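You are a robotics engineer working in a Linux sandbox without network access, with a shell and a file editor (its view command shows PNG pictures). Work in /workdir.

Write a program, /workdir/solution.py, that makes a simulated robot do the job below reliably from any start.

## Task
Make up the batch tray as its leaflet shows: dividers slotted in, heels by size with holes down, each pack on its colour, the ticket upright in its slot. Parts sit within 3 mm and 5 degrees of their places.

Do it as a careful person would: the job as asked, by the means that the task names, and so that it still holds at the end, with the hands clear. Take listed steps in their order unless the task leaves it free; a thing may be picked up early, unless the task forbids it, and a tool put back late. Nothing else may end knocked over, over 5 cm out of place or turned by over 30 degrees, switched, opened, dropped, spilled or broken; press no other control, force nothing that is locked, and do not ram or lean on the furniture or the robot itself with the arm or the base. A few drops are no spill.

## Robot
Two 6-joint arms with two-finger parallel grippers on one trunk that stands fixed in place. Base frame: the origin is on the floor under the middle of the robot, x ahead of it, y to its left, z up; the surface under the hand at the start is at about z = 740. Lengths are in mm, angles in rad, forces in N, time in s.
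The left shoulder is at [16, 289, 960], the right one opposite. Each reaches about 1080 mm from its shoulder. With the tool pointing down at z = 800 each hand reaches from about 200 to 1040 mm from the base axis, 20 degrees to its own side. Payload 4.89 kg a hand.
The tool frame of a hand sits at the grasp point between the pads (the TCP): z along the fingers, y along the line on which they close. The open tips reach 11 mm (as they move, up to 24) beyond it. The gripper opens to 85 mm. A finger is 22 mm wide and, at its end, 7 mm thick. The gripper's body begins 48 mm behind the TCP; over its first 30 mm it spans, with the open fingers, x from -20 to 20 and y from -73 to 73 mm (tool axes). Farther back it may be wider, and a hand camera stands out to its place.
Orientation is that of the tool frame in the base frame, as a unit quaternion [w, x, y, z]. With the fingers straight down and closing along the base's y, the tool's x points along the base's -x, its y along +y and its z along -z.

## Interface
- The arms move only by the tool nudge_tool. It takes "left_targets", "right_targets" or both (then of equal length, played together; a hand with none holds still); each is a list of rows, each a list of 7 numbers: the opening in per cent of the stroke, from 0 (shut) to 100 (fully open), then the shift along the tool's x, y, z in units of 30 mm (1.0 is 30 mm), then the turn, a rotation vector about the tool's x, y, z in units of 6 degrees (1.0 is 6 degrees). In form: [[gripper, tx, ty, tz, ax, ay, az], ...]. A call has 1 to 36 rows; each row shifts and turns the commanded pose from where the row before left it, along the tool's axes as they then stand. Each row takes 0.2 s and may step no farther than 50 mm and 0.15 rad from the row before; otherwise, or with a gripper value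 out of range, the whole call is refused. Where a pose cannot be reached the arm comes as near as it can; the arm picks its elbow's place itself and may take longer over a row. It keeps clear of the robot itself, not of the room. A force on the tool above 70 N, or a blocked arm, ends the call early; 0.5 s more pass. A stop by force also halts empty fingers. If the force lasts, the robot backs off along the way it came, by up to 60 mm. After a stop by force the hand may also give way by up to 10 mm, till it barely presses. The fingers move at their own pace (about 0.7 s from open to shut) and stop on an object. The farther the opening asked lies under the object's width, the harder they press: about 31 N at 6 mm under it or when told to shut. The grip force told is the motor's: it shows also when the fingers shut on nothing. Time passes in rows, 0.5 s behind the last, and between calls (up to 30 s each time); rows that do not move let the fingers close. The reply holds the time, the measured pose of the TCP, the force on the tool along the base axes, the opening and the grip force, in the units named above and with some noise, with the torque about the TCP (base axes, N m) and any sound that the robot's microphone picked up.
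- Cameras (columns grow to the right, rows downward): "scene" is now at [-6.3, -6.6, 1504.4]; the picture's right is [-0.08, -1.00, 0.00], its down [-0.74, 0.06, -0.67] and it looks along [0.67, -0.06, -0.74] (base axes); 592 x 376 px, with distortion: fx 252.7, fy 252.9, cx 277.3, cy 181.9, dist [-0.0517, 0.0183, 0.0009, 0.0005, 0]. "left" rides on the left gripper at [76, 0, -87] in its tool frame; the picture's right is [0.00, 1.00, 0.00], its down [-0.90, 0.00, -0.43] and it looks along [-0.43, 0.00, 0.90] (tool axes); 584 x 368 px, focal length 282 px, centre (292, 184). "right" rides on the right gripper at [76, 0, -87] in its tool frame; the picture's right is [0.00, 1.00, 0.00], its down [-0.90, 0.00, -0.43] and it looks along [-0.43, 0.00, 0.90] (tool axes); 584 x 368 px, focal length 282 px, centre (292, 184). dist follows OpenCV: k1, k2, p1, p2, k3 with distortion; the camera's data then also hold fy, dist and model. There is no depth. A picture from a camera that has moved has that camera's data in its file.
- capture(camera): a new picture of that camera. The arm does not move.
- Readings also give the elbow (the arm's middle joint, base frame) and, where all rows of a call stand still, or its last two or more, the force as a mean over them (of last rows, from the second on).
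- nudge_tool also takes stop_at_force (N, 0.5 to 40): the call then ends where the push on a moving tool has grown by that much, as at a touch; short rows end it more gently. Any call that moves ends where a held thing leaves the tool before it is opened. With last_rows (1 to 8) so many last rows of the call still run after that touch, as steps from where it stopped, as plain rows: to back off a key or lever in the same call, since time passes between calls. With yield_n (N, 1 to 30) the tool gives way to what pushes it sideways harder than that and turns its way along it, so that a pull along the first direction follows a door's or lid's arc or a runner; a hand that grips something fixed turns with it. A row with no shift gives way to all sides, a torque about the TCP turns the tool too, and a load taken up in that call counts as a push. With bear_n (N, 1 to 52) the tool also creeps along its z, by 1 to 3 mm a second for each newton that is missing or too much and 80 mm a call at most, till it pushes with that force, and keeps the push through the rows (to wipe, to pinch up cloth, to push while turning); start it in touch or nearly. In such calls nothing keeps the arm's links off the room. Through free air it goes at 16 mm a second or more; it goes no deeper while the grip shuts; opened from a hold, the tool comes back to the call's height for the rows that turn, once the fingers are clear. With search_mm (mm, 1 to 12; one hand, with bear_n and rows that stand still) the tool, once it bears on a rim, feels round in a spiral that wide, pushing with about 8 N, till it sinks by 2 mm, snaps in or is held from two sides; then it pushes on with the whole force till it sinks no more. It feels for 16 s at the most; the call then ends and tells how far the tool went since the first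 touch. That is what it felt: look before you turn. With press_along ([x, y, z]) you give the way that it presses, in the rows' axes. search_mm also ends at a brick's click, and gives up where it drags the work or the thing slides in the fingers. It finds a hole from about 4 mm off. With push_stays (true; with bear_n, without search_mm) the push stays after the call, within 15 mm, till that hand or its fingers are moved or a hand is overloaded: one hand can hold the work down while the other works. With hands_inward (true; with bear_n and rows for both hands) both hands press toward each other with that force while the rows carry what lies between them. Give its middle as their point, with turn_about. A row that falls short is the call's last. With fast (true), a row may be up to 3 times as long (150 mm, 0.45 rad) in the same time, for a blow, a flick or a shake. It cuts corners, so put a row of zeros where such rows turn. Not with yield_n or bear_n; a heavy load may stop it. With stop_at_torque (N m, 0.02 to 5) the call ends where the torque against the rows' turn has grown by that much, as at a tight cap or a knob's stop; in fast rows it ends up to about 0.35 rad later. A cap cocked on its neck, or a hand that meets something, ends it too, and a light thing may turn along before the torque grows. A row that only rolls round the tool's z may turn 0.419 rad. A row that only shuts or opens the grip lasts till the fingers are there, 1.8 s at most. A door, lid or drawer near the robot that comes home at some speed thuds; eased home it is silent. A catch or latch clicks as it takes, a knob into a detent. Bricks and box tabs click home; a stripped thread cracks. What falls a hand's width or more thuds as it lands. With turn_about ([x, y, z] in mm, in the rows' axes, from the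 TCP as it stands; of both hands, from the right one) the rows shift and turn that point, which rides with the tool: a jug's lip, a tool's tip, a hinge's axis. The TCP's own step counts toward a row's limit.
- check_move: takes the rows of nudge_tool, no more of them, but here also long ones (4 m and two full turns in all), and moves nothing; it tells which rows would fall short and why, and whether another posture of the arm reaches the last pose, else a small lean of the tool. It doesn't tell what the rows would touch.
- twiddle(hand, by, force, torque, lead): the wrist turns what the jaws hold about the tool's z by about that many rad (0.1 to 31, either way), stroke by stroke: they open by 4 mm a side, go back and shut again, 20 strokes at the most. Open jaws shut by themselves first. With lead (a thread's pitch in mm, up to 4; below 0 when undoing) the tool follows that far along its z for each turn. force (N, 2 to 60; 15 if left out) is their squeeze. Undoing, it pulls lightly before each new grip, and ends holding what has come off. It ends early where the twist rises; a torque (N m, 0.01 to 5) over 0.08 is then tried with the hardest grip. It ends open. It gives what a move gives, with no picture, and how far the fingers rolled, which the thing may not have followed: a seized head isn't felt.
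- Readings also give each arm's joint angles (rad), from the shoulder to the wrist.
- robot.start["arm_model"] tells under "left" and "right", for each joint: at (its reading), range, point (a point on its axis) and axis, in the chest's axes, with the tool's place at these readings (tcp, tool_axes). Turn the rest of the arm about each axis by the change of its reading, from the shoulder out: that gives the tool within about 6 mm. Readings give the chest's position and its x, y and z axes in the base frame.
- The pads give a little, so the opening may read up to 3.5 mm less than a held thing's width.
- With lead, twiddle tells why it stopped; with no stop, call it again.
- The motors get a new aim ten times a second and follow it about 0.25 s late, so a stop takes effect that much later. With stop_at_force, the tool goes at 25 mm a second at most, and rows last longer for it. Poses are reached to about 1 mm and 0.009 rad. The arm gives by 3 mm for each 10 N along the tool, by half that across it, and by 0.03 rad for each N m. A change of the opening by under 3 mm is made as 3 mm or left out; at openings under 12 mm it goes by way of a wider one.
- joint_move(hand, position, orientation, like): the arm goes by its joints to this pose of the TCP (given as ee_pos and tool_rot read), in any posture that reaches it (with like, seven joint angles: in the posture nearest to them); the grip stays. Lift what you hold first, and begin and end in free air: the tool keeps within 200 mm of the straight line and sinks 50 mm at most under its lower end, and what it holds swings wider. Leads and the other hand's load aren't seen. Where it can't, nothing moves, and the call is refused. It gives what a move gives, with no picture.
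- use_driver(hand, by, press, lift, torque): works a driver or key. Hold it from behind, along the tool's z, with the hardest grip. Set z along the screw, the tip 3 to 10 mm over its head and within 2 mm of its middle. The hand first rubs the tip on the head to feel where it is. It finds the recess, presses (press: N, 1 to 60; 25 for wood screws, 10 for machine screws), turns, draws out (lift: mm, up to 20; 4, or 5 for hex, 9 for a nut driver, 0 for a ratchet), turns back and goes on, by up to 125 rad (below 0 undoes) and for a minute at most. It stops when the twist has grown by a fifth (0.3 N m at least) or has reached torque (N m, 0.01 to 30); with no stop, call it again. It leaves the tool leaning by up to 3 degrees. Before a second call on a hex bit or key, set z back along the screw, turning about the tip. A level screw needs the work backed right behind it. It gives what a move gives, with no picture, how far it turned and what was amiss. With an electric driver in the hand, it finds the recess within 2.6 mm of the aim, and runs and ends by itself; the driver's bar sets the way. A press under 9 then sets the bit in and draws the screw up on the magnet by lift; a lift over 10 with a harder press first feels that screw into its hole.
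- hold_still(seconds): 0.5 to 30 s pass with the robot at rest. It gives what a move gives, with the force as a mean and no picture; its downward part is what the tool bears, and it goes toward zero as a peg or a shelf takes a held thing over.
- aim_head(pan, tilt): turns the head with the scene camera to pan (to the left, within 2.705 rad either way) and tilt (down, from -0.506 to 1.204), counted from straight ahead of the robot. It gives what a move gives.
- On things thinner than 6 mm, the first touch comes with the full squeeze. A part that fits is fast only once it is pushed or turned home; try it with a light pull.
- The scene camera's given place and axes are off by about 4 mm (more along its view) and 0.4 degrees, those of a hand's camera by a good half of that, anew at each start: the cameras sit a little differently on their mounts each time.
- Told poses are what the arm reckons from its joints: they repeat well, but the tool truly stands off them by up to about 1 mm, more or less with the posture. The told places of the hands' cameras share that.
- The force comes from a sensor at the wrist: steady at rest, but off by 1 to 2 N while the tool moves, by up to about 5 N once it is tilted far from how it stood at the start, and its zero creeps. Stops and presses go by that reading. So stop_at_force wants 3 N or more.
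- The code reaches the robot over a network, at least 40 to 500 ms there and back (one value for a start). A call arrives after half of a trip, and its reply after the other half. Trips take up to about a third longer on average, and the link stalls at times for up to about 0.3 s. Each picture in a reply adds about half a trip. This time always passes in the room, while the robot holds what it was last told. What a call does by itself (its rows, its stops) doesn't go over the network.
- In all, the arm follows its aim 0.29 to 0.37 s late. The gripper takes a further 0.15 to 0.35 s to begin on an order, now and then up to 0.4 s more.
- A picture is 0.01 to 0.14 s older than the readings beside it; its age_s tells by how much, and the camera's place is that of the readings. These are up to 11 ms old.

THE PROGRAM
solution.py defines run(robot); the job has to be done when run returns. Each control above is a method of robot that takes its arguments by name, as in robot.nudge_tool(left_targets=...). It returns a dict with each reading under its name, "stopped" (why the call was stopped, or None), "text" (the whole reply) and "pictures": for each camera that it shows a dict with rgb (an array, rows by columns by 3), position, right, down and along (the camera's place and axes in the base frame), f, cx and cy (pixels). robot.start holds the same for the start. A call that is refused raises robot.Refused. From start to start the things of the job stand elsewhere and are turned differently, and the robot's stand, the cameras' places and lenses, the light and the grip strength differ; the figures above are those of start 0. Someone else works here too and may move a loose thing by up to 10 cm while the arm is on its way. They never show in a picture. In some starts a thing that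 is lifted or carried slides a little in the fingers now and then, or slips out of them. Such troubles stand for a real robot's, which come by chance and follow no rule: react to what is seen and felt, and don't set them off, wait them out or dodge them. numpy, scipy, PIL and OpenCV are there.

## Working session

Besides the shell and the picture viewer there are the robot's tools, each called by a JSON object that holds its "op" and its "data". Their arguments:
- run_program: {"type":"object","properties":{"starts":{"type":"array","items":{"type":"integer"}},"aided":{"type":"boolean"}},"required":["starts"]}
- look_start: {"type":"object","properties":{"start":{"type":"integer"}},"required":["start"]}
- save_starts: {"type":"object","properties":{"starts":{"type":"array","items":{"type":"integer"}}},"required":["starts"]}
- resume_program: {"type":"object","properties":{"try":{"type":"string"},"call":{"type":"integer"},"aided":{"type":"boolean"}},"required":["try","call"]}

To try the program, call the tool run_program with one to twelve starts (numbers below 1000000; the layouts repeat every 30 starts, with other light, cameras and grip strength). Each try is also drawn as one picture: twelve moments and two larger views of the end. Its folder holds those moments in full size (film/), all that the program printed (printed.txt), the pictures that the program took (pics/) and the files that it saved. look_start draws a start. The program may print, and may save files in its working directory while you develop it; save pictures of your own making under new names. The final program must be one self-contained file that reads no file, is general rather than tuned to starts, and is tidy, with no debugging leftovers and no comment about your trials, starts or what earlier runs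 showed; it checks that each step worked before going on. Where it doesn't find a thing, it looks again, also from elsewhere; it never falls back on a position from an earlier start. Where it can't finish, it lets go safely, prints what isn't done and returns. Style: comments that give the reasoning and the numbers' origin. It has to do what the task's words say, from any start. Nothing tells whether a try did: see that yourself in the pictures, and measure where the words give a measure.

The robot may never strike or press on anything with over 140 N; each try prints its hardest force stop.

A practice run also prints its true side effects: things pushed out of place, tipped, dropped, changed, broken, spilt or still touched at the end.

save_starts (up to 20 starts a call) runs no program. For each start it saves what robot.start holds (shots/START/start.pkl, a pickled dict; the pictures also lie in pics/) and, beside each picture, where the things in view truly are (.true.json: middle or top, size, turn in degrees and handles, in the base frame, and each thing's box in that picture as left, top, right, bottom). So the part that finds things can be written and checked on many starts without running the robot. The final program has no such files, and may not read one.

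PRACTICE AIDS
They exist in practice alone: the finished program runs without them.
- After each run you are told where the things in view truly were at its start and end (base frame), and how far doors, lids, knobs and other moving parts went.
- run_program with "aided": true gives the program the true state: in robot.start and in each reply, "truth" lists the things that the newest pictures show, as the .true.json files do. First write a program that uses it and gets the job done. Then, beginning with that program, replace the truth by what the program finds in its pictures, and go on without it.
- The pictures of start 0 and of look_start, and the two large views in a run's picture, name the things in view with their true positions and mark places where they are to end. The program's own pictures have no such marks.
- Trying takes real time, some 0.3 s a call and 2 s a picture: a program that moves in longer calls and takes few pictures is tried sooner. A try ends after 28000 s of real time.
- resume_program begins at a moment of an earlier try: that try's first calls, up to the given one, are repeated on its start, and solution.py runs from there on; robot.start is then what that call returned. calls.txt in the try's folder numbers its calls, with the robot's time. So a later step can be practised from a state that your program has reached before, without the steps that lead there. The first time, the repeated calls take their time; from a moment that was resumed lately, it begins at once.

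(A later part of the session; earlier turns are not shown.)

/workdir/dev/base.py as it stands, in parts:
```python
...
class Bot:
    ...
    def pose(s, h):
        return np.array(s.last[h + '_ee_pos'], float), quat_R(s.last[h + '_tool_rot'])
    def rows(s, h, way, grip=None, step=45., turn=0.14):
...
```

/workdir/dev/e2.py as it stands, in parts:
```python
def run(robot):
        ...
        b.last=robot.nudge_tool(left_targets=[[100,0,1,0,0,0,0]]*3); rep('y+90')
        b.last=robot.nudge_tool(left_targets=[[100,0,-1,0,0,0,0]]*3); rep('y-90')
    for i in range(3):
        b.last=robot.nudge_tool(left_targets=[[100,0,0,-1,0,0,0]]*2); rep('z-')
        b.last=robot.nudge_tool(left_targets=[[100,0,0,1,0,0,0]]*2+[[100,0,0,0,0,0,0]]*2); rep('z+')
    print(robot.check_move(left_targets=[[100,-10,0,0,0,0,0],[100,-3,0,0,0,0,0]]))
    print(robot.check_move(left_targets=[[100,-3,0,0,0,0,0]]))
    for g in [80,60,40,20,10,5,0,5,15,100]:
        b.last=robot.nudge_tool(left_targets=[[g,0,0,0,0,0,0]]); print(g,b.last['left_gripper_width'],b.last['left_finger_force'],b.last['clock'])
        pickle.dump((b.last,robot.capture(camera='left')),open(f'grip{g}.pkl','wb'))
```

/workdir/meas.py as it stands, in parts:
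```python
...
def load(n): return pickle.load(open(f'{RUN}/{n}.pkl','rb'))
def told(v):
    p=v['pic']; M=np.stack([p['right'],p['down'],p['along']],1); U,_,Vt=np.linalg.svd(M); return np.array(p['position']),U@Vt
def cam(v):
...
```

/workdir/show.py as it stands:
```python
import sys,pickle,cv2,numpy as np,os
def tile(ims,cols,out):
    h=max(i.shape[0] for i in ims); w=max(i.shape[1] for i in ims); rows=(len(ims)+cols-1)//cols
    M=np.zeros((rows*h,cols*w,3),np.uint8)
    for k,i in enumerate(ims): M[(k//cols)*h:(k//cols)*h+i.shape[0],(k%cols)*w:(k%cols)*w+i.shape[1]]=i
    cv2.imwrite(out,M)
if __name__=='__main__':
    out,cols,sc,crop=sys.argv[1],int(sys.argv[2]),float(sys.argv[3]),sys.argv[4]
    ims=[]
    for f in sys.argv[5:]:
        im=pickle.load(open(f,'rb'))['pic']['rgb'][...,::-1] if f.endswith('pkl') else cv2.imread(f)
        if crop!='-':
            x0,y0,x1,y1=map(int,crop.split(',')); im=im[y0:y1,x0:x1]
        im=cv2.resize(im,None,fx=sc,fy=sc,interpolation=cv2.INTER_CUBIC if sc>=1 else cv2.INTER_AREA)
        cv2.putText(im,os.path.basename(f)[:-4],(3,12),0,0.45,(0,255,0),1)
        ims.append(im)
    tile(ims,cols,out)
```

{"op": "run_program", "data": {"starts": [0], "aided": true}}

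```text
start 0: the program ran to its end; ended at 30 s after 18 calls; force stops 0; side effects: none; picture: runs/008_start0/film.png
truly, at the start (base frame, mm): wooden batch tray middle [651.0, -49.0, 754.0], turned -91.0 degrees; small bare heel middle [510.0, -474.0, 748.0], turned -98.0 degrees; small bare heel middle [734.0, 363.0, 748.0], turned 123.0 degrees; banded pack of grey covers middle [558.0, -315.0, 751.0], turned -101.0 degrees; medium bare heel middle [517.0, 378.0, 749.0], turned 51.0 degrees; medium bare heel middle [597.0, -457.0, 749.0], turned 116.0 degrees; banded pack of white covers middle [850.0, -297.0, 751.0], turned -16.0 degrees; large bare heel middle [702.0, -458.0, 751.0], turned 8.0 degrees; large bare heel middle [601.0, 346.0, 751.0], turned 88.0 degrees; banded pack of red covers middle [707.0, -313.0, 751.0], turned -106.0 degrees; long divider middle [690.0, 260.0, 757.0], turned -12.0 degrees; short divider middle [678.0, 201.0, 757.0], turned -12.0 degrees; long divider middle [684.0, 230.0, 757.0], turned -12.0 degrees; short divider middle [671.0, 172.0, 757.0], turned -12.0 degrees; yellow batch ticket middle [825.0, 22.0, 775.0], turned -95.0 degrees; divider rack middle [681.0, 216.0, 747.0], turned -102.0 degrees
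truly, at the end (base frame, mm): wooden batch tray middle [651.0, -49.0, 754.0], turned -91.0 degrees; small bare heel middle [510.0, -474.0, 748.0], turned -98.0 degrees; small bare heel middle [734.0, 363.0, 748.0], turned 123.0 degrees; banded pack of grey covers middle [558.0, -315.0, 751.0], turned -101.0 degrees; medium bare heel middle [517.0, 378.0, 749.0], turned 51.0 degrees; medium bare heel middle [597.0, -457.0, 749.0], turned 116.0 degrees; banded pack of white covers middle [850.0, -297.0, 751.0], turned -16.0 degrees; large bare heel middle [702.0, -458.0, 751.0], turned 8.0 degrees; large bare heel middle [601.0, 346.0, 751.0], turned 88.0 degrees; banded pack of red covers middle [707.0, -313.0, 751.0], turned -106.0 degrees; long divider middle [690.0, 260.0, 757.0], turned -12.0 degrees; short divider middle [678.0, 201.0, 757.0], turned -12.0 degrees; long divider middle [684.0, 230.0, 757.0], turned -12.0 degrees; short divider middle [671.0, 172.0, 757.0], turned -12.0 degrees; yellow batch ticket middle [825.0, 22.0, 775.0], turned -95.0 degrees; divider rack middle [681.0, 216.0, 747.0], turned -102.0 degrees
right to [ 450 -520 1100] err [-0.1  0.1  0. ] [ 0.11 -0.34  0.  ] t 1.8 post [472.23   0.59  -0.59] [-0.592, -0.269, 0.0, 1.911, 1.646, 1.567, -0.592] [0.1, 1.0, -0.2]
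left to [ 560.    0. 1000.] err [0.1 0.3 0.4] [ 0.16 -0.    0.  ] t 5.1 post [608.94   2.06  -0.49] [0.492, 0.394, 0.0, 1.461, 1.855, 1.573, 2.063] [0.0, 1.6, -0.4]
right to [ 560.  -215.7 1105.9] err [0.2  0.3  0.46] [-0.1  -0.01  0.18] t 11.5 post [501.09   2.09  -0.28] [-0.279, 0.04, 0.0, 1.822, 1.422, 0.597, -2.087] [0.7, -0.4, -2.3]
right to [ 560.  -115.7 1045.9] err [-0.3   0.2  -0.24] [-0.14  0.17  0.19] t 12.9 post [451.54   1.73  -0.08] [-0.077, 0.131, 0.0, 1.972, 1.965, 0.539, -1.726] [1.0, -0.6, -1.6]
left to [ 560.    0. 1000.] err [0.2 0.3 0.5] [ 0.16 -0.   -0.16] t 14.9 post [609.05   2.06  -0.49] [0.492, 0.394, 0.0, 1.461, 1.855, 1.573, 2.061] [0.2, 1.0, -0.2]
right to [ 560.  -115.7 1045.9] err [-0.4   0.1  -0.14] [-0.03  0.06  0.22] t 17.7 post [451.18   1.73  -0.08] [-0.077, 0.129, 0.0, 1.974, 1.97, 0.538, -1.724] [0.9, -0.6, -1.7]
left to [ 560.    0. 1000.] err [0.2 0.3 0.5] [ 0.16 -0.   -0.16] t 20.1 post [609.05   2.06  -0.49] [0.492, 0.394, 0.0, 1.461, 1.855, 1.573, 2.061] [0.4, 0.9, 0.0]
right to [ 560.  -115.7 1045.9] err [-0.4   0.1  -0.14] [-0.03  0.06  0.22] t 22.9 post [451.18   1.73  -0.08] [-0.077, 0.129, 0.0, 1.974, 1.97, 0.538, -1.724] [1.0, -0.7, -1.7]
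left to [ 560.    0. 1000.] err [0.  0.4 0.4] [-0.11 -0.11  0.  ] t 26.4 post [607.61   0.49  -0.49] [0.49, 0.391, 0.0, 1.466, 1.859, 1.569, 0.49] [-0.8, 0.9, -0.5]
right to [ 560.  -115.7 1045.9] err [-0.4   0.1  -0.14] [-0.03  0.06  0.22] t 29.2 post [451.18   1.73  -0.08] [-0.077, 0.129, 0.0, 1.974, 1.97, 0.538, -1.724] [1.0, -0.7, -1.8]
```

```bash
cd /workdir && python3 - <<'E'
import sys; sys.path.insert(0,'dev')
from base import *
from show import tile
ims=[]
for k in range(4):
    v=pickle.load(open(f'runs/008_start0/side_{k}.pkl','rb')); p=v['pic']
    P=np.array(v['read']['left_ee_pos']); S=3.
    gx,gz=np.meshgrid(np.arange(-130,80,1/S),np.arange(150,-40,-1/S))
    X=P+np.stack([gx,0*gx-(7 if k<3 else 0),gz],-1)
    q=(X-p['position'])@np.stack([p['right'],p['down'],p['along']],1); uv=(q[...,:2]/q[...,2:]*282.5+[291.5,183.5]).astype(np.float32)
    im=cv2.remap(p['rgb'][...,::-1].copy(),uv[...,0],uv[...,1],cv2.INTER_CUBIC); im=(255*(im/255.)**0.55).astype(np.uint8)
    for x in range(-120,80,20): cv2.line(im,(int((x+130)*S),0),(int((x+130)*S),600),(0,255,0),1); cv2.putText(im,str(x),(int((x+130)*S),10),0,.35,(0,0,255))
    for z in range(-40,150,20): cv2.line(im,(0,int((150-z)*S)),(700,int((150-z)*S)),(0,255,0),1); cv2.putText(im,str(z),(0,int((150-z)*S)),0,.35,(0,0,255))
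    ims.append(im); print(v['read']['left_gripper_width'])
tile(ims,2,'v/a.png')
E
```

```text
55.1
17.0
85.1
55.1
```

View /workdir/v/a.png

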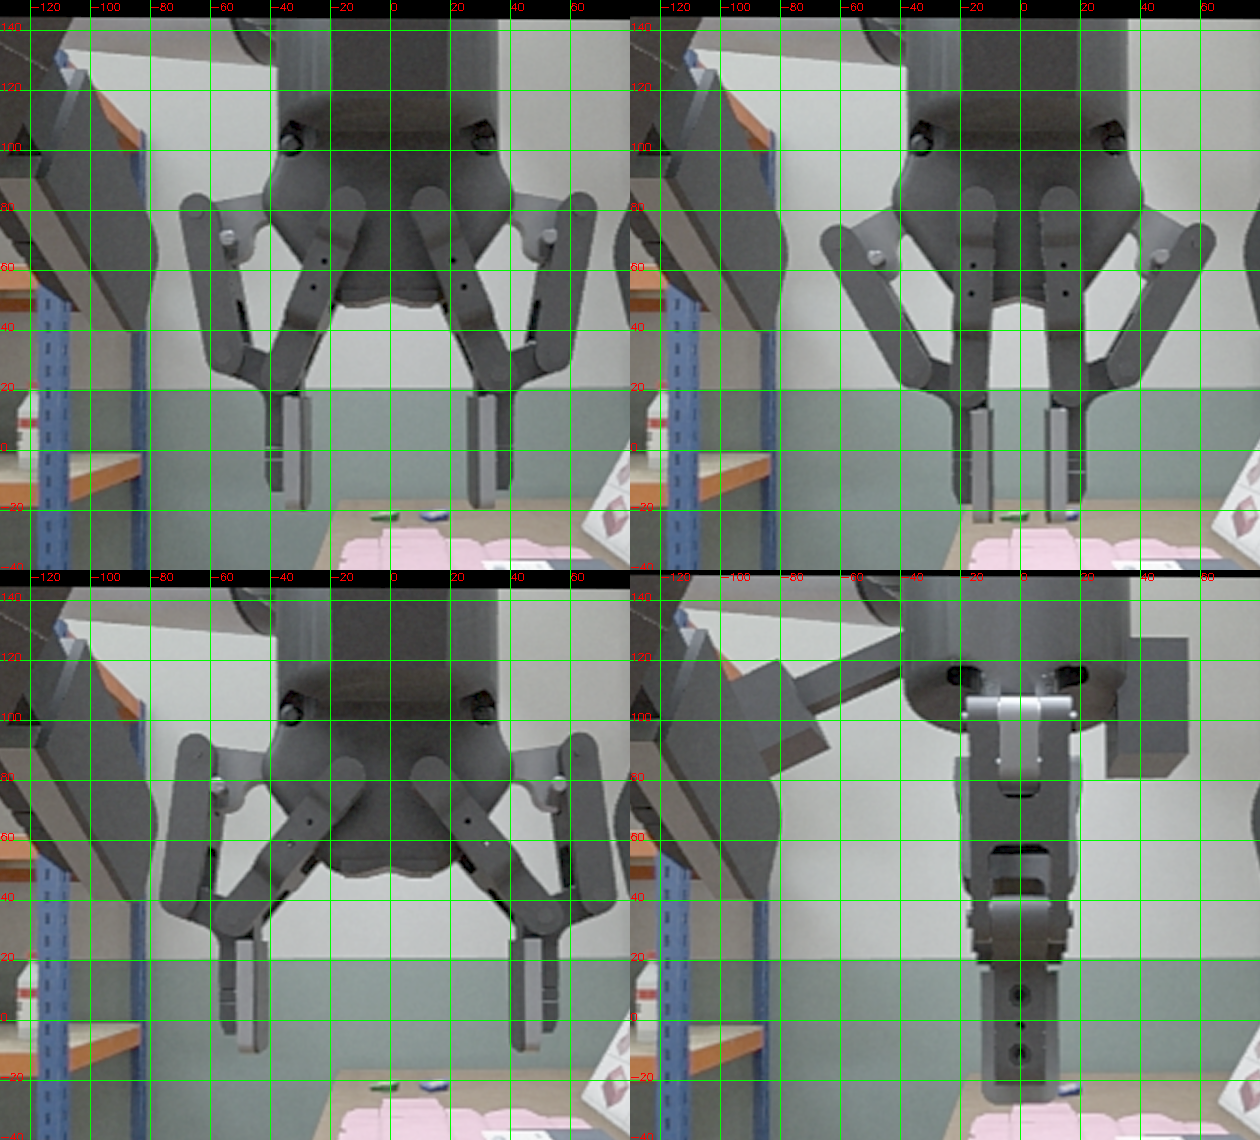

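```bash
cd /workdir && python3 - <<'E'
import pickle,numpy as np,cv2
from scipy.optimize import least_squares
S=pickle.load(open('shapes.pickle','rb'))
def heel(l,w,a,x0):
    t=np.linspace(-np.pi/2,np.pi/2,41)
    return np.r_[[[-l/2,-a*w/2]],np.c_[x0*l+(l/2-x0*l)*np.cos(t),w/2*np.sin(t)],[[-l/2,a*w/2]]]
for k,(l,w) in dict(L=(60,51),M=(53,45),S=(46,39)).items():
    P=S[k]; print(k,P.min(0),P.max(0))
    f=lambda p:[cv2.pointPolygonTest((heel(*p)*100).astype(np.float32),tuple(map(float,q*100)),True)/100 for q in P]
    r=least_squares(f,[l,w,.92,.07],diff_step=1e-3); print(r.x,np.abs(r.fun).max(),np.std(r.fun),np.abs(f([l,w,.92,.075])).max())
for k in ('red','white','grey'):
    P=S[k].copy(); P[:,0]-={'red':.45,'white':.15,'grey':.12}[k]
    A=cv2.approxPolyDP(P.astype(np.float32).reshape(-1,1,2),0.35,True)[:,0]
    print(k,len(A),np.round(A[A[:,0]>-3],1).tolist())
E
python3 show.py v/a.png 2 1.5 - runs/006_start0/tray_right_00.pkl runs/006_start0/tray_left_01.pkl runs/006_start0/pack_white_0.pkl runs/006_start0/rack_1.pkl; ls runs/006_start0/*.pkl | wc -l;  ls runs/006_start0/tray*
```

```text
L [-29.97235389 -25.43048976] [29.98553365 25.49104165]
[59.94501561 50.96793764  0.93374781  0.10155816] 0.3803434948159216 0.11977288192277871 0.5636892328011022
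M [-26.45423137 -22.47668673] [26.49166798 22.46678598]
[52.8933898  45.0558364   0.92989886  0.10444431] 0.21344165607090304 0.0854719094427422 0.4901917643425935
S [-22.9507722  -19.55909042] [22.97399746 19.46769089]
[45.87091019 39.0079687   0.93106717  0.10338538] 0.20947509765625 0.07390774797019115 0.41684653157027446
red 32 [[-0.6000000238418579, 24.200000762939453], [8.199999809265137, 23.700000762939453], [20.700000762939453, 21.600000381469727], [30.799999237060547, 18.5], [38.5, 15.399999618530273], [55.29999923706055, 6.599999904632568], [66.69999694824219, -0.8999999761581421], [70.30000305175781, -3.9000000953674316], [71.5, -7.5], [70.5, -12.199999809265137], [68.30000305175781, -15.5], [63.0, -19.100000381469727], [59.20000076293945, -22.899999618530273], [56.599998474121094, -23.600000381469727], [51.29999923706055, -22.700000762939453], [19.399999618530273, -14.199999809265137], [3.299999952316284, -12.100000381469727]]
white 35 [[-1.5, 24.5], [9.5, 24.100000381469727], [19.200000762939453, 22.299999237060547], [28.299999237060547, 19.299999237060547], [36.599998474121094, 15.800000190734863], [45.599998474121094, 11.100000381469727], [55.29999923706055, 5.099999904632568], [63.29999923706055, -0.800000011920929], [67.0999984741211, -4.300000190734863], [67.69999694824219, -5.699999809265137], [66.9000015258789, -10.899999618530273], [64.5, -15.699999809265137], [58.400001525878906, -19.299999237060547], [55.20000076293945, -23.600000381469727], [53.400001525878906, -24.299999237060547], [48.900001525878906, -23.799999237060547], [27.600000381469727, -17.5], [15.300000190734863, -14.5], [6.0, -13.100000381469727]]
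grey 34 [[-0.699999988079071, 24.100000381469727], [9.699999809265137, 23.5], [17.700000762939453, 21.799999237060547], [30.799999237060547, 17.100000381469727], [43.20000076293945, 10.300000190734863], [51.20000076293945, 4.900000095367432], [59.0, -1.399999976158142], [62.29999923706055, -4.800000190734863], [62.79999923706055, -6.400000095367432], [61.900001525878906, -11.399999618530273], [59.29999923706055, -15.899999618530273], [53.099998474121094, -19.299999237060547], [50.0, -23.200000762939453], [48.79999923706055, -23.899999618530273], [44.70000076293945, -23.600000381469727], [15.800000190734863, -14.899999618530273], [5.199999809265137, -13.100000381469727]]
76
runs/006_start0/tray_left_00.pkl
runs/006_start0/tray_left_01.pkl
runs/006_start0/tray_left_02.pkl
runs/006_start0/tray_left_03.pkl
runs/006_start0/tray_left_04.pkl
runs/006_start0/tray_left_05.pkl
runs/006_start0/tray_left_06.pkl
runs/006_start0/tray_left_07.pkl
runs/006_start0/tray_left_08.pkl
runs/006_start0/tray_left_09.pkl
runs/006_start0/tray_left_10.pkl
runs/006_start0/tray_left_11.pkl
runs/006_start0/tray_left_12.pkl
runs/006_start0/tray_left_13.pkl
runs/006_start0/tray_right_14.pkl
runs/006_start0/tray_right_15.pkl
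runs/006_start0/tray_right_16.pkl
runs/006_start0/tray_right_17.pkl
runs/006_start0/tray_right_18.pkl
runs/006_start0/tray_right_19.pkl
runs/006_start0/tray_right_20.pkl
runs/006_start0/tray_right_21.pkl
runs/006_start0/tray_right_22.pkl
runs/006_start0/tray_right_23.pkl
runs/006_start0/tray_right_24.pkl
runs/006_start0/tray_right_25.pkl
runs/006_start0/tray_right_26.pkl
runs/006_start0/tray_right_27.pklTraceback (most recent call last):
  File "/workdir/show.py", line 11, in <module>
    im=pickle.load(open(f,'rb'))['pic']['rgb'][...,::-1] if f.endswith('pkl') else cv2.imread(f)
                   ~~~~^^^^^^^^
FileNotFoundError: [Errno 2] No such file or directory: 'runs/006_start0/tray_right_00.pkl'
```

View /workdir/v/a.png

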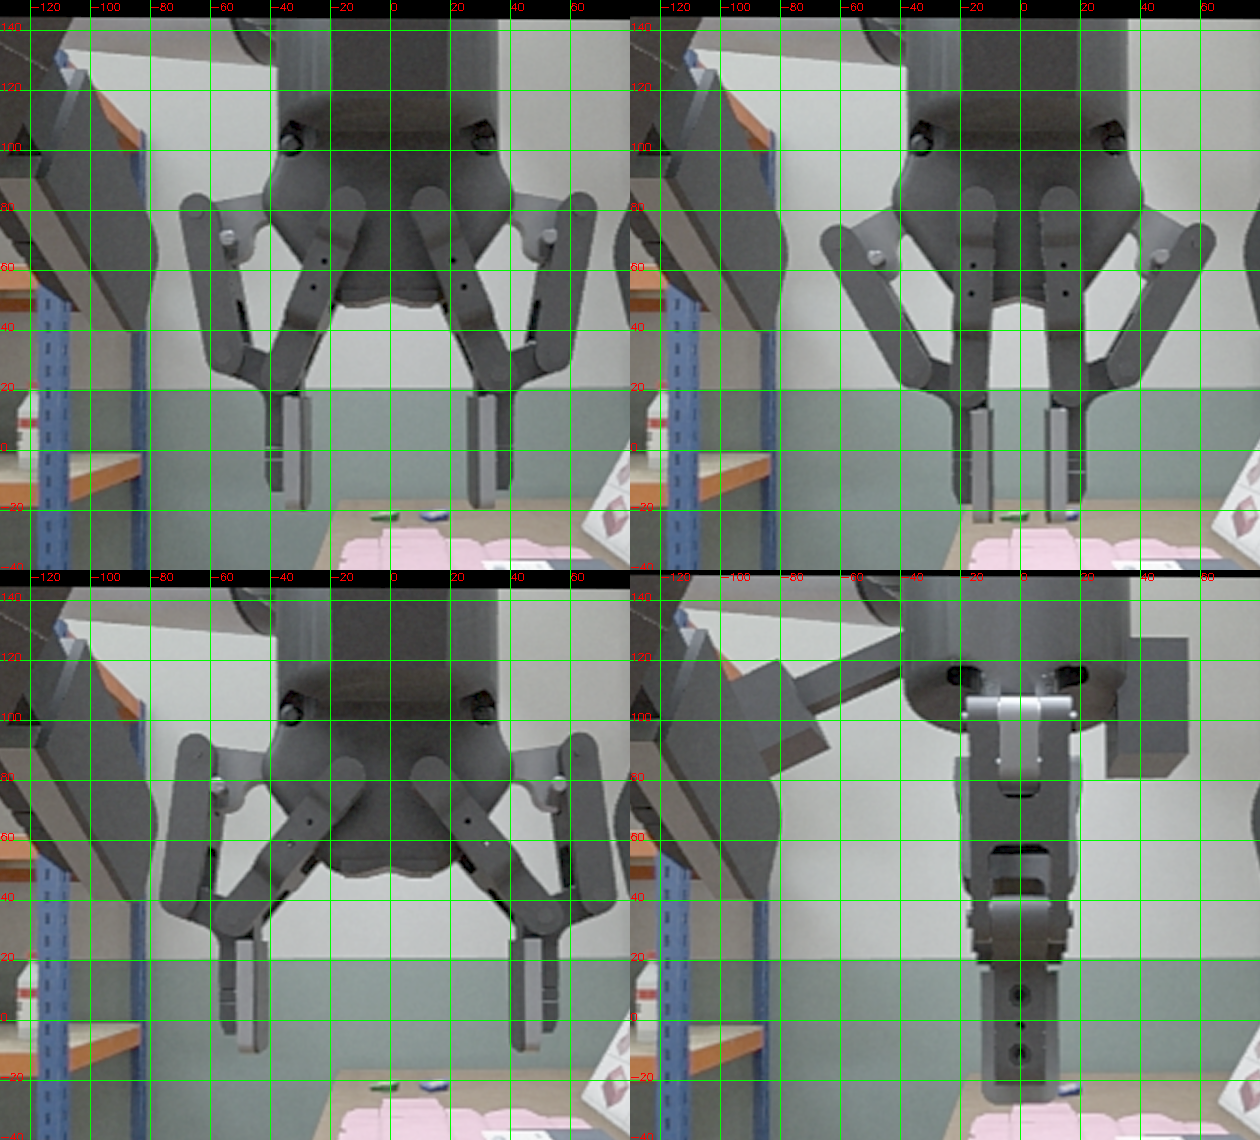

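```bash
mkdir -p /workdir/src && cd /workdir && cat > src/1_head.py <<'E'
"""Make up the batch tray: dividers, heels, packs and ticket, in the leaflet's order.

Every thing is found by fitting a model of its edges to pictures of the hand cameras. Each part
is looked at right before it is taken, measured again in the fingers right before it is put in,
and checked once more where it lies. Lengths are in mm, angles in rad, forces in N; a pose is a
4 x 4 matrix in the base frame.
"""
import itertools

import cv2
import numpy as np
from scipy import ndimage
from scipy.spatial.transform import Rotation

DEG = np.pi / 180
HANDS = ("left", "right")
SIDE = {"left": 1, "right": -1}
OTHER = {"left": "right", "right": "left"}


# ------------------------------------------------------------------------------------ poses

def frame(position=(0, 0, 0), turn=(0, 0, 0)):
    pose = np.eye(4)
    pose[:3, :3] = cv2.Rodrigues(np.array(turn, float))[0]
    pose[:3, 3] = position
    return pose


def flat(x, y, z, yaw=0.0):
    return frame((x, y, z), (0, 0, yaw))


def pitched(angle):
    return frame(turn=(0, angle, 0))


def raised(pose, height):
    return frame((0, 0, height)) @ pose


def inverse(pose):
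    return np.linalg.inv(pose)


def apply(pose, points):
    return np.asarray(points, float) @ pose[:3, :3].T + pose[:3, 3]


def offset(a, b):
    """Shift and rotation vector that lead from pose a to pose b, in a's axes."""
    step = inverse(a) @ b
    return np.r_[step[:3, 3], Rotation.from_matrix(step[:3, :3]).as_rotvec()]


def distance(a, b):
    return np.linalg.norm(a[:2, 3] - b[:2, 3])


def yaw_of(pose):
    return np.arctan2(pose[1, 0], pose[0, 0])


def wrap(angle):
    return (angle + np.pi) % (2 * np.pi) - np.pi


def corners(xs, ys, zs):
    return np.array(list(itertools.product(xs, ys, zs)), float)

E
cat > src/2_shapes.py <<'E'

# ----------------------------------------------------------------------------------- shapes
# All sizes were measured on close pictures of the parts. The tray's frame lies on the bench under
# the middle of its inside: x along its length toward the packs, y toward the ticket's slot.
# A part's frame lies in the middle of its underside and is parallel to the tray's once it is in.

BENCH = 740.0                   # height of the bench top
FLOOR, RIM = 6.0, 28.0          # the tray's floor and the top of its walls, over the bench
INSIDE = (160.0, 117.0)         # half length and half width between the walls
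WALL = 8.0
ROWS = {"large": 78.0, "medium": 0.0, "small": -78.0, "red": 78.0, "white": 0.0, "grey": -78.0}
HEEL_COLUMNS = (-119.0, -37.0)
PACK_COLUMN = 82.0
LONG_SLOTS, SHORT_SLOTS = (39.0, -39.0), (-78.0, 4.0)   # the long dividers are notched at SHORT_SLOTS
TICKET_SLOT = (82.0, 132.0)

DIVIDER_LENGTH = {"long": 318.8, "short": 232.8}
DIVIDER_THICKNESS, DIVIDER_HEIGHT = 4.0, 22.0
TICKET_SIZE = (66.0, 2.0, 55.0)
TICKET_IN_STAND = 8.0           # height of the ticket's lower edge over the bench
HEEL_SIZE = {"large": (60.0, 51.0, 17.2), "medium": (53.0, 45.0, 14.9), "small": (46.0, 39.0, 12.3)}
HEEL_SLOPE = 0.158              # the top rises toward the round back; the third size is its middle
HEEL_WIDEST = 0.103             # so many lengths behind the middle
PACK_HEIGHT = 21.0

# Right halves of the packs' outlines, from the hollow side to the bulging side.
PACK_HALF = {
    "red": [(0, -12.1), (8, -12.5), (19.4, -14.2), (51.3, -22.6), (57, -23.5), (59.2, -22.8),
            (63, -19.1), (68.3, -15.5), (70.5, -12), (71.5, -7.5), (70.3, -3.9), (66.7, -0.9),
            (55, 6.7), (38.5, 15.4), (30.5, 18.6), (20.5, 21.7), (8, 23.7), (0, 24.2)],
    "white": [(0, -13), (6, -13.1), (15.3, -14.5), (27.6, -17.5), (48.9, -23.8), (53.4, -24.3),
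              (55.2, -23.6), (58.4, -19.3), (64.5, -15.7), (66.9, -10.9), (67.6, -5), (63.3, -0.8),
              (55.3, 5.1), (45.6, 11.1), (36.6, 15.8), (28.3, 19.3), (19.2, 22.3), (9.5, 24.1),
              (0, 24.5)],
    "grey": [(0, -13), (5.2, -13.1), (15.8, -14.9), (44.7, -23.6), (48.8, -23.9), (50, -23.2),
             (53.1, -19.3), (59.3, -15.9), (61.9, -11.4), (62.7, -5.5), (59, -1.4), (51.2, 4.9),
             (43.2, 10.3), (30.8, 17.1), (17.7, 21.8), (9.7, 23.5), (0, 24.1)],
}

# The letters printed in the heels' cells, clockwise, so that the bright floor is on the left.
LETTER = {
    "large": [(8.8, -11.2), (-7.8, -11.2), (-7.8, 11.3), (-3.5, 11.3), (-3.5, -7.5), (8.8, -7.5)],
    "medium": [(-9.7, -9.1), (-9.7, 9.5), (-4.5, 9.5), (-0.1, -4), (4.3, 9.5), (9.4, 9.5), (9.4, -9.1),
               (6.2, -9.1), (6.2, 4.8), (1.2, -9.1), (-1.2, -9.1), (-6.5, 4.8), (-6.5, -9.1)],
    "small": [(-6.3, -10.2), (-9, -7.8), (-9.7, -5.4), (-6, -4.8), (-3.3, -7.6), (0.9, -8.1),
              (3.9, -7.3), (5.2, -4.6), (2.9, -2.1), (-4.2, -0.3), (-7.5, 1.5), (-8.9, 4.7),
              (-8.2, 8.5), (-5.5, 10.7), (-1.9, 11.6), (3.7, 11.3), (6.4, 10.2), (8.3, 6.8),
              (4.9, 5.9), (2.6, 8.2), (-1.2, 8.7), (-3.8, 7.8), (-4.8, 5.4), (-2.9, 3.2), (4.4, 1.4),
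              (7.7, -0.3), (9.4, -4.5), (8.6, -7.9), (6, -10.2), (2.9, -11.2), (-2.8, -11.2)],
}

# What an edge looks like: brighter on its left, a step either way, or a thin dark line.
BRIGHT_LEFT, STEP, LINE = range(3)


def heel_outline(size):
    """Anticlockwise: a flat front, nearly straight flanks and half an ellipse for the back."""
    length, width, _ = HEEL_SIZE[size]
    arc = np.linspace(-np.pi / 2, np.pi / 2, 25)
    back = np.c_[length * (HEEL_WIDEST + (0.5 - HEEL_WIDEST) * np.cos(arc)), width / 2 * np.sin(arc)]
    return np.r_[[(-length / 2, -0.465 * width)], back, [(-length / 2, 0.465 * width)]]


def pack_outline(colour):
    half = np.array(PACK_HALF[colour], float)
    return np.r_[half, half[-2:0:-1] * (-1, 1)]


def rectangle(half_x, half_y):
    return np.array([(-half_x, -half_y), (half_x, -half_y), (half_x, half_y), (-half_x, half_y)])


def at_height(outline, z):
    outline = np.asarray(outline, float)
    return np.c_[outline, np.broadcast_to(z, len(outline))]


class Model:
    """Points along a thing's edges, and boxes of its own that can hide them, in its frame."""

    def __init__(self):
        self.points, self.tangents = np.zeros((0, 3)), np.zeros((0, 3))
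        self.kinds = np.zeros(0, int)
        self.boxes = []

    def trace(self, path, kind, spacing=2.0, closed=True):
        path = np.array(path, float)
        if closed:
            path = np.r_[path, path[:1]]
        steps = np.diff(path, axis=0)
        lengths = np.linalg.norm(steps, axis=1)
        starts = np.r_[0, np.cumsum(lengths)]
        count = max(1, round(starts[-1] / spacing))
        along = (np.arange(count) + 0.5) * starts[-1] / count
        piece = np.searchsorted(starts, along) - 1
        tangents = steps[piece] / lengths[piece, None]
        self.points = np.r_[self.points, path[piece] + tangents * (along - starts[piece])[:, None]]
        self.tangents = np.r_[self.tangents, tangents]
        self.kinds = np.r_[self.kinds, np.full(count, kind)]
        return self

    def block(self, points, margin=1.5):
        """Hide what lies behind the box round these points. Edges on its top stay in view."""
        self.boxes.append((points.min(0) - (margin, margin, 0), points.max(0) + (margin, margin, -0.2)))

    def in_sight(self, eye):
        clear = np.ones(len(self.points), bool)
        ray = eye - self.points + 1e-9
        for low, high in self.boxes:
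            a, b = (low - self.points) / ray, (high - self.points) / ray
            enter, leave = np.minimum(a, b).max(1), np.maximum(a, b).min(1)
            clear &= (enter > leave) | (leave < 0)
        return clear

E
cat > src/3_vision.py <<'E'

# ----------------------------------------------------------------------------------- vision

def tip_reach(opening):
    """How far the finger tips stand beyond the TCP: they swing on 57.5 mm links."""
    return np.sqrt(57.5 ** 2 - (opening / 2 - 5.5) ** 2) - 33.0


def finger_bodies(opening):
    """Convex pieces of both fingers in the tool frame: pad, its backing and the linkage."""
    y, tip = opening / 2, tip_reach(opening)
    finger = [corners((-11, 11), (y, y + 7), (tip - 38, tip)),
              corners((-8, 8), (y + 7, y + 13.5), (tip - 42, tip - 6)),
              np.r_[corners((-15, 15), (y, y + 33), (tip - 41,)), corners((-20, 20), (7, 70), (-72,))]]
    return finger + [piece * (1, -1, 1) for piece in finger]


HAND_BODIES = [np.r_[corners((-20, 20), (-20, 20), (-48,)), corners((-56, 42), (-72, 72), (-80, -95)),
                     corners((-56, 56), (-56, 56), (-300,))],
               corners((40, 100), (-24, 24), (-80, -130))]


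class View:
    """A hand camera's picture, with its place and the parts of it that hands and loads hide."""

    def __init__(self, picture, mount):
        axes = np.column_stack([picture["right"], picture["down"], picture["along"]])
        self.told = frame(picture["position"], Rotation.from_matrix(axes).as_rotvec())
        self.mount = mount
        self.f = picture["f"]
        # The given centre counts from the picture's corner, the arrays from the first pixel's middle.
        self.centre = np.array([picture["cx"], picture["cy"]]) - 0.5
        self.image = cv2.GaussianBlur(np.asarray(picture["rgb"], np.float32), (0, 0), 0.6)
        self.free = np.zeros(self.image.shape[:2], np.uint8)
        self.free[3:-3, 3:-3] = 1
        # Most of a picture is plain, so the median step between pixels tells the grain.
        self.grain = 1.0 + 2.0 * np.median(np.abs(self.image[:, 2:] - self.image[:, :-2]))

    @property
    def pose(self):
        return self.told @ frame(self.mount[:3], self.mount[3:])

    def project(self, points):
        local = apply(inverse(self.pose), points)
        return local[..., :2] / np.maximum(local[..., 2:], 5.0) * self.f + self.centre, local

    def hide(self, points, margin=3):
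        pixels, local = self.project(points)
        if local[:, 2].max() > 20:
            hull = cv2.convexHull(np.round(pixels).astype(np.int32))
            cv2.fillConvexPoly(self.free, hull, 0)
            cv2.polylines(self.free, [hull], True, 0, 2 * margin)

    def sample(self, pixels, source=None):
        pixels = pixels.astype(np.float32)
        return cv2.remap(self.image if source is None else source, pixels[..., 0], pixels[..., 1],
                         cv2.INTER_LINEAR)

    def shows(self, points):
        return self.sample(self.project(points)[0][None], self.free)[0] > 0

    def colours(self, points):
        pixels = self.project(points)[0][None]
        return self.sample(pixels)[0][self.sample(pixels, self.free)[0] > 0]

    def plan(self, grid):
        """The picture redrawn on a level grid of points, and where that is not hidden."""
        pixels, local = self.project(grid)
        cell = np.linalg.norm(grid[0, 1] - grid[0, 0]) * self.f / max(np.median(local[..., 2]), 50)
        smooth = cv2.GaussianBlur(self.image, (0, 0), max(0.3, 0.4 * cell))
        return self.sample(pixels, smooth), self.sample(pixels, self.free) > 0


def match_edges(view, model, pose, reach):
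    """Look across each visible model edge, up to reach mm either way, for its like in the picture.

    Returns per point: how far off that lies (px), how clear it is (0 to 1), how this offset changes
    with the thing's pose and with the camera's mount, and the size of a millimetre (px).
    """
    points = apply(pose, model.points)
    pixels, local = view.project(points)
    tangent = view.project(points + model.tangents @ pose[:3, :3].T)[0] - pixels
    scale = view.f / np.maximum(local[:, 2], 5.0)
    length = np.linalg.norm(tangent, axis=1)
    keep = (view.sample(pixels[None], view.free)[0] > 0) & (length > 0.25 * scale)
    keep &= model.in_sight(apply(inverse(pose), view.pose[:3, 3]))
    if keep.sum() < 3:
        return None
    pixels, local, scale, kinds = pixels[keep], local[keep], scale[keep], model.kinds[keep, None]
    tangent = tangent[keep] / length[keep, None]
    normal = tangent[:, ::-1] * (1, -1)

    span = max(2.5, reach * np.median(scale))
    steps = np.arange(-np.ceil(2 * span) - 3, np.ceil(2 * span) + 4) / 2
    across = pixels[:, None] + normal[:, None] * steps[:, None]
    profile = sum(view.sample(across + k * tangent[:, None]) for k in (-1, 0, 1)) / 3
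    rise = profile[:, 5:-1] - profile[:, 1:-5]
    dip = (profile[:, 6:] + profile[:, :-6] - 2 * profile[:, 3:-3]).mean(2)
    steps = steps[3:-3]
    response = np.where(kinds == LINE, dip, np.where(kinds == STEP, np.abs(rise), 0).max(2)
                        if False else 0)
    response = np.select([kinds == LINE, kinds == STEP], [dip, np.abs(rise).max(2)], rise.max(2))

    middle = response[:, 1:-1]
    peak = (middle >= response[:, :-2]) & (middle > response[:, 2:])
    peak &= view.sample(across[:, 4:-4], view.free) > 0
    merit = np.sqrt(np.maximum(middle, 0)) * peak * np.exp(-0.5 * (steps[1:-1] / span) ** 2)
    row, best = np.arange(len(merit)), merit.argmax(1) + 1
    before, top, after = (response[row, best + k] for k in (-1, 0, 1))
    found = steps[best] + 0.25 * (before - after) / np.minimum(before - 2 * top + after, -1e-6)
    clear = (merit.max(1) > 0) * top ** 2 / (top ** 2 + (1.5 * view.grain) ** 2)

    in_camera = np.c_[normal, -np.sum(normal * local[:, :2], 1) / local[:, 2]] * scale[:, None]
    in_thing = in_camera @ view.pose[:3, :3].T @ pose[:3, :3]
    by_pose = np.c_[in_thing, np.cross(model.points[keep], in_thing)]
    by_mount = -np.c_[in_camera, np.cross(local, in_camera)]
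    return np.where(clear > 0, found, 0), clear, by_pose, by_mount, scale, keep


LYING = np.array([30, 30, 0, 0, 0, 0.5])        # how far a thing may be off, per shift and turn
MOUNT_SPREAD = np.array([2, 2, 2, 0.005, 0.005, 0.005])     # as the task gives it for a hand camera


def fit(views, model, pose, freedom=LYING, reaches=(5, 3, 2, 1, 1), calibrate=False):
    """Move a model onto its edges in the pictures (Gauss-Newton, far matches weighted down).

    Returns the pose and the share of the visible edges that were found where they belong. With
    calibrate, the mount of the one camera that took the pictures is corrected as well.
    """
    spread = np.r_[freedom, MOUNT_SPREAD * calibrate]
    moved = np.zeros(6)
    for reach in reaches:
        mount = views[0].mount
        matrix = np.eye(12)
        pull = -np.r_[moved, mount] / np.where(spread > 0, spread, np.inf)
        for view in views:
            match = match_edges(view, model, pose, reach)
            if match:
                found, clear, by_pose, by_mount, scale, _ = match
                width = np.maximum(0.6, 0.5 * reach * scale)
                weight = clear / (1 + (found / width) ** 2) ** 2 / 0.5 ** 2
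                slope = np.c_[by_pose, by_mount] * spread
                matrix += slope.T @ (slope * weight[:, None])
                pull += slope.T @ (weight * found)
        step = np.linalg.solve(matrix, pull) * spread
        pose = pose @ frame(step[:3], step[3:6])
        moved += step[:6]
        mount += step[6:]
    return pose, agreement(views, model, pose)


def agreement(views, model, pose, least=0.3):
    """The share of the visible edges found within 0.8 mm (or a pixel); 0 if too few are in view."""
    hits, count, seen = 0.0, 0, np.zeros(len(model.points), bool)
    for view in views:
        match = match_edges(view, model, pose, 2.5)
        if match:
            found, clear, _, _, scale, keep = match
            hits += np.sum(clear * (np.abs(found) < np.maximum(0.8, 0.8 * scale)))
            count += len(found)
            seen |= keep
    return hits / count if seen.mean() >= least else 0.0


def level_grid(centre, half, cell, z):
    xs, ys = (np.arange(c - h, c + h + cell / 2, cell) for c, h in zip(centre, np.broadcast_to(half, 2)))
    return np.stack(np.broadcast_arrays(xs[None], ys[:, None], float(z)), -1)


def edge_field(views, grid):
    """Direction of the edges on a level, as a doubled angle so that bright and dark sides count alike."""
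    field, count = np.zeros(grid.shape[:2] + (2,), np.float32), np.zeros(grid.shape[:2], np.float32)
    for view in views:
        image, free = view.plan(grid)
        free = ndimage.binary_erosion(free)
        gx, gy = cv2.Sobel(image, -1, 1, 0) / 4, cv2.Sobel(image, -1, 0, 1) / 4
        energy = (gx * gx + gy * gy).sum(2) + 3 * (2.5 * view.grain) ** 2
        field += np.stack([(gx * gx - gy * gy).sum(2), 2 * (gx * gy).sum(2)], -1) * (free / energy)[..., None]
        count += free
    return cv2.GaussianBlur(field / np.maximum(count, 1)[..., None], (0, 0), 0.7)


def sweep(views, model, z, centre, half, yaws, cell=2.0, count=5):
    """The likeliest poses of a thing that lies at height z, within half of centre, best first."""
    border = int(np.linalg.norm(model.points[:, :2], axis=1).max() / cell) + 2
    heights = model.points[:, 2]
    # A model has edges on its top and, in the case of the tray, on a floor far below it.
    levels = [level for level in (heights > heights.max() - 15, heights <= heights.max() - 15) if level.any()]
    grids = [level_grid(centre, np.add(half, border * cell), cell, z + heights[k].mean()) for k in levels]
    fields = [edge_field(views, grid) for grid in grids]
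    best, best_yaw = -np.inf, 0.0
    for yaw in yaws:
        turn, score = flat(0, 0, 0, yaw), 0.0
        for level, field in zip(levels, fields):
            column, row = (np.round(apply(turn, model.points[level])[:, :2] / cell).astype(int) + border).T
            tx, ty = apply(turn, model.tangents[level])[:, :2].T
            stencil = np.zeros((2 * border + 1, 2 * border + 1, 2), np.float32)
            np.add.at(stencil, (row, column), np.c_[ty * ty - tx * tx, -2 * tx * ty])
            score = score + cv2.matchTemplate(field, stencil, cv2.TM_CCORR)
        best_yaw = np.where(score > best, yaw, best_yaw)
        best = np.maximum(score, best)
    rows, columns = np.nonzero(best == ndimage.maximum_filter(best, int(14 / cell) | 1))
    order = np.argsort(-best[rows, columns])[:count]
    return [flat(*grids[0][r + border, c + border, :2], z, best_yaw[r, c])
            for r, c in zip(rows[order], columns[order])]

E
python3 - <<'E'
import re
s=open('/workdir/src/3_vision.py').read()
s=s.replace('''    response = np.where(kinds == LINE, dip, np.where(kinds == STEP, np.abs(rise), 0).max(2)
                        if False else 0)
''','')
open('/workdir/src/3_vision.py','w').write(s)
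E
cat > dev/lib.py <<'E'
import glob,pickle,sys,os,time,json
for _f in sorted(glob.glob('/workdir/src/[0-9]*.py')): exec(compile(open(_f).read(),_f,'exec'))
sys.path.insert(0,'/workdir')
from show import tile
np.set_printoptions(suppress=True,precision=2,linewidth=200)
def toolpose(read,h):
    q=read[h+'_tool_rot']; return frame(read[h+'_ee_pos'],Rotation.from_quat([q[1],q[2],q[3],q[0]]).as_rotvec())
def loadview(f,mounts):
    d=pickle.load(open(f,'rb')); h=d['hand']; v=View(d['pic'],mounts[h]); v.hand=h; v.read=d['read']; v.rgb=d['pic']['rgb']; v.name=os.path.basename(f)
    for k in HANDS:
        T=toolpose(d['read'],k)
        for b in finger_bodies(d['read'][k+'_gripper_width'])+(HAND_BODIES if k!=h else []): v.hide(apply(T,b))
    return v
def overlay(v,items,sc=2,mask=True):
    im=cv2.resize(np.ascontiguousarray(v.rgb[...,::-1]),None,fx=sc,fy=sc,interpolation=cv2.INTER_CUBIC)
    if mask:
        cs,_=cv2.findContours(cv2.resize(v.free,None,fx=sc,fy=sc,interpolation=0),cv2.RETR_LIST,cv2.CHAIN_APPROX_SIMPLE); cv2.drawContours(im,cs,-1,(255,128,0),1)
    for model,pose in items:
        m=match_edges(v,model,pose,2.5)
        if not m: continue
        found,clear,_,_,scale,keep=m
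        uv=v.project(apply(pose,model.points[keep]))[0]
        for p,f,c,s in zip(uv,found,clear,scale):
            ok=c>.3 and abs(f)<max(.8,.8*s)
            cv2.circle(im,tuple(int(x) for x in np.round(((p+.5)*sc-.5)*8)),7,(0,200,0) if ok else (255,0,255),-1,cv2.LINE_AA,3)
    cv2.putText(im,v.name,(3,12),0,.45,(0,255,0),1)
    return im
def show(F): return np.r_[F[:3,3],np.degrees(Rotation.from_matrix(F[:3,:3]).as_rotvec())]
E
cat > t1.py <<'E'
exec(open('dev/lib.py').read())
def tray_model():
    m=Model()
    for size in HEEL_SIZE:
        for x in HEEL_COLUMNS:
            m.trace(at_height(heel_outline(size)+(x,ROWS[size]),FLOOR+.3),LINE,4)
            m.trace(at_height(np.array(LETTER[size])+(x,ROWS[size]),FLOOR+.3),BRIGHT_LEFT,3)
    for c in PACK_HALF: m.trace(at_height(pack_outline(c)+(PACK_COLUMN+.2,ROWS[c]),FLOOR+.3),STEP,4)
    x,y=INSIDE
    for s in (1,-1):
        m.block(corners((s*x,s*(x+WALL)),(-y,y),(0,RIM))); m.block(corners((-x,x),(s*y,s*(y+WALL)),(0,RIM)))
    return m
M=tray_model()
if __name__=='__main__':
  for s in (11,19,24,17,9,22):
    mounts={h:np.zeros(6) for h in HANDS}
    V=[loadview(f,mounts) for f in sorted(glob.glob(f'runs/007_start{s}/survey*pkl'))]
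    t=time.time()
    C=sweep(V,M,BENCH,(700,0),(250,300),np.arange(0,360,4)*DEG,cell=4,count=3)
    R=[fit(V,M,c,reaches=(10,8,5,3,2,1)) for c in C]
    tr=[t for t in V[0].read['truth'] if 'tray' in t['name']][0]
    print(s,tr['centre'],tr['yaw'],[(show(p)[[0,1,5]],round(q,2)) for p,q in R],round(time.time()-t,1))
    T=max(R,key=lambda r:r[1])[0]; ims=[]
    for h in HANDS:
        W=[loadview(f,mounts) for f in sorted(glob.glob(f'runs/007_start{s}/cal_{h}*pkl'))]
        T1,q=fit(W,M,T,reaches=(8,6,4,3,2,1,1,1),calibrate=True)
        print('  ',h,show(T1)[[0,1,5]],round(q,2),mounts[h][:3],np.degrees(mounts[h][3:]),[round(w.grain,1) for w in W],'survey',[(show(p)[[0,1,5]]-show(T1)[[0,1,5]],round(q,2)) for p,q in [fit([v],M,T1) for v in V if v.hand==h]])
        ims+=[overlay(w,[(M,T1)],1.5) for w in W[:2]]
    if s==11: tile(ims,2,'v/a.png')
E
python3 t1.py
```

```text
11 [644.0, 65.0, 754.0] -90.0 [(array([636.26,  63.94, -89.33]), np.float32(0.36)), (array([713.61,  67.39, -88.23]), np.float32(0.17)), (array([746.65, 271.12, 175.86]), np.float32(0.12))] 0.7
   left [637.02  64.88 -89.64] 0.63 [-0.18  2.41  5.38] [0.08 0.41 0.09] [np.float32(2.9), np.float32(2.4), np.float32(3.1)] survey [(array([-0.76,  0.94, -0.01]), 0.0), (array([-0.93,  0.38, -0.04]), np.float32(0.45))]
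   right [637.03  65.41 -89.37] 0.87 [ 2.19 -0.5  -0.55] [-0.03 -0.11 -0.28] [np.float32(4.3), np.float32(3.4), np.float32(4.1)] survey [(array([-2.11, -1.9 , -0.25]), 0.0), (array([-2.02, -0.59,  0.22]), np.float32(0.87))]
19 [778.0, 46.0, 754.0] -100.0 [(array([768.04,  46.13, -99.75]), np.float32(0.57)), (array([849.24,  38.46, -99.76]), np.float32(0.24)), (array([ 693.62,   63.  , -100.2 ]), np.float32(0.24))] 0.7
   left [770.03  46.27 -99.99] 0.89 [-0.55  2.71  2.39] [-0.   -0.02 -0.14] [np.float32(4.4), np.float32(3.6), np.float32(4.1)] survey [(array([ 0.97, -1.14,  0.06]), np.float32(0.85)), (array([1.42, 0.41, 0.16]), np.float32(0.9))]
   right [ 770.16   47.06 -100.41] 0.87 [-0.77 -1.43  0.62] [ 0.09 -0.38 -0.05] [np.float32(5.4), np.float32(4.9), np.float32(5.4)] survey [(array([ 0.68, -0.61, -0.15]), np.float32(0.81)), (array([ 0.07, -2.52,  0.27]), np.float32(0.84))]
24 [760.0, 48.0, 754.0] 100.0 [(array([768.11,  52.35,  99.87]), np.float32(0.44)), (array([690.97,  37.56,  99.84]), np.float32(0.2)), (array([845.61,  63.95,  99.39]), np.float32(0.2))] 0.7
   left [767.25  49.04  99.36] 0.88 [-2.45  1.65 -4.95] [0.02 0.06 0.27] [np.float32(3.9), np.float32(3.2), np.float32(3.9)] survey [(array([-0.77,  1.29,  0.  ]), np.float32(0.83)), (array([-1.05, -0.26, -0.08]), np.float32(0.83))]
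   right [766.94  48.84  99.5 ] 0.88 [-2.16 -2.81 -1.86] [-0.23 -0.06 -0.07] [np.float32(5.0), np.float32(4.6), np.float32(5.0)] survey [(array([-0.  ,  0.44,  0.14]), np.float32(0.83)), (array([ 0.59,  0.14, -0.11]), np.float32(0.87))]
17 [673.0, 78.0, 754.0] 1.0 [(array([669.6 ,  71.65,   1.17]), np.float32(0.5)), (array([666.9 , 151.19,   0.32]), np.float32(0.24)), (array([673.31,  -7.63,   0.24]), np.float32(0.18))] 0.6
   left [673.07  70.77   0.61] 0.87 [1.2  1.68 0.07] [-0.34 -0.45  0.64] [np.float32(4.1), np.float32(4.5), np.float32(4.0)] survey [(array([-2.64,  1.64, -0.16]), 0.0), (array([-2.03, -2.11,  0.06]), np.float32(0.91))]
   right [673.45  70.84   1.91] 0.86 [ 0.37 -0.26 -1.12] [ 0.16  0.36 -0.41] [np.float32(4.0), np.float32(4.9), np.float32(4.1)] survey [(array([-2.44, -1.88,  0.1 ]), 0.0), (array([-3.25,  2.14,  0.19]), np.float32(0.83))]
9 [757.0, 40.0, 754.0] -90.0 [(array([752.68,  40.25, -90.52]), np.float32(0.25)), (array([829.92,  40.49, -91.36]), np.float32(0.2)), (array([673.22,  43.45, -91.27]), np.float32(0.2))] 0.7
   left [749.98  39.82 -89.86] 0.87 [ 0.95  1.86 -3.55] [ 0.07 -0.05 -0.25] [np.float32(5.7), np.float32(4.9), np.float32(5.7)] survey [(array([ 0.64,  0.03, -0.  ]), np.float32(0.92)), (array([ 0.53,  0.89, -0.03]), np.float32(0.86))]
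   right [749.49  40.47 -90.  ] 0.88 [-0.48 -1.2  -5.86] [ 0.16 -0.15 -0.38] [np.float32(4.7), np.float32(3.8), np.float32(4.7)] survey [(array([-1.15, -1.29, -0.25]), np.float32(0.84)), (array([-1.4 , -1.65,  0.25]), np.float32(0.83))]
22 [792.0, 47.0, 754.0] -88.0 [(array([786.56,  46.48, -87.64]), np.float32(0.66)), (array([866.2 ,  50.35, -87.96]), np.float32(0.29)), (array([709.21,  44.  , -88.25]), np.float32(0.27))] 0.6
   left [784.56  46.45 -87.49] 0.86 [0.73 1.82 0.14] [ 0.28 -0.16 -0.19] [np.float32(5.3), np.float32(4.5), np.float32(5.2)] survey [(array([ 2.1 , -1.39, -0.02]), np.float32(0.84)), (array([2.36, 1.22, 0.11]), np.float32(0.87))]
   right [785.23  47.15 -88.36] 0.88 [ 1.15  0.88 -3.97] [ 0.26 -0.39  0.11] [np.float32(4.2), np.float32(3.2), np.float32(4.1)] survey [(array([ 1.21, -2.37, -0.28]), np.float32(0.83)), (array([ 0.29, -1.64,  0.45]), np.float32(0.36))]
```

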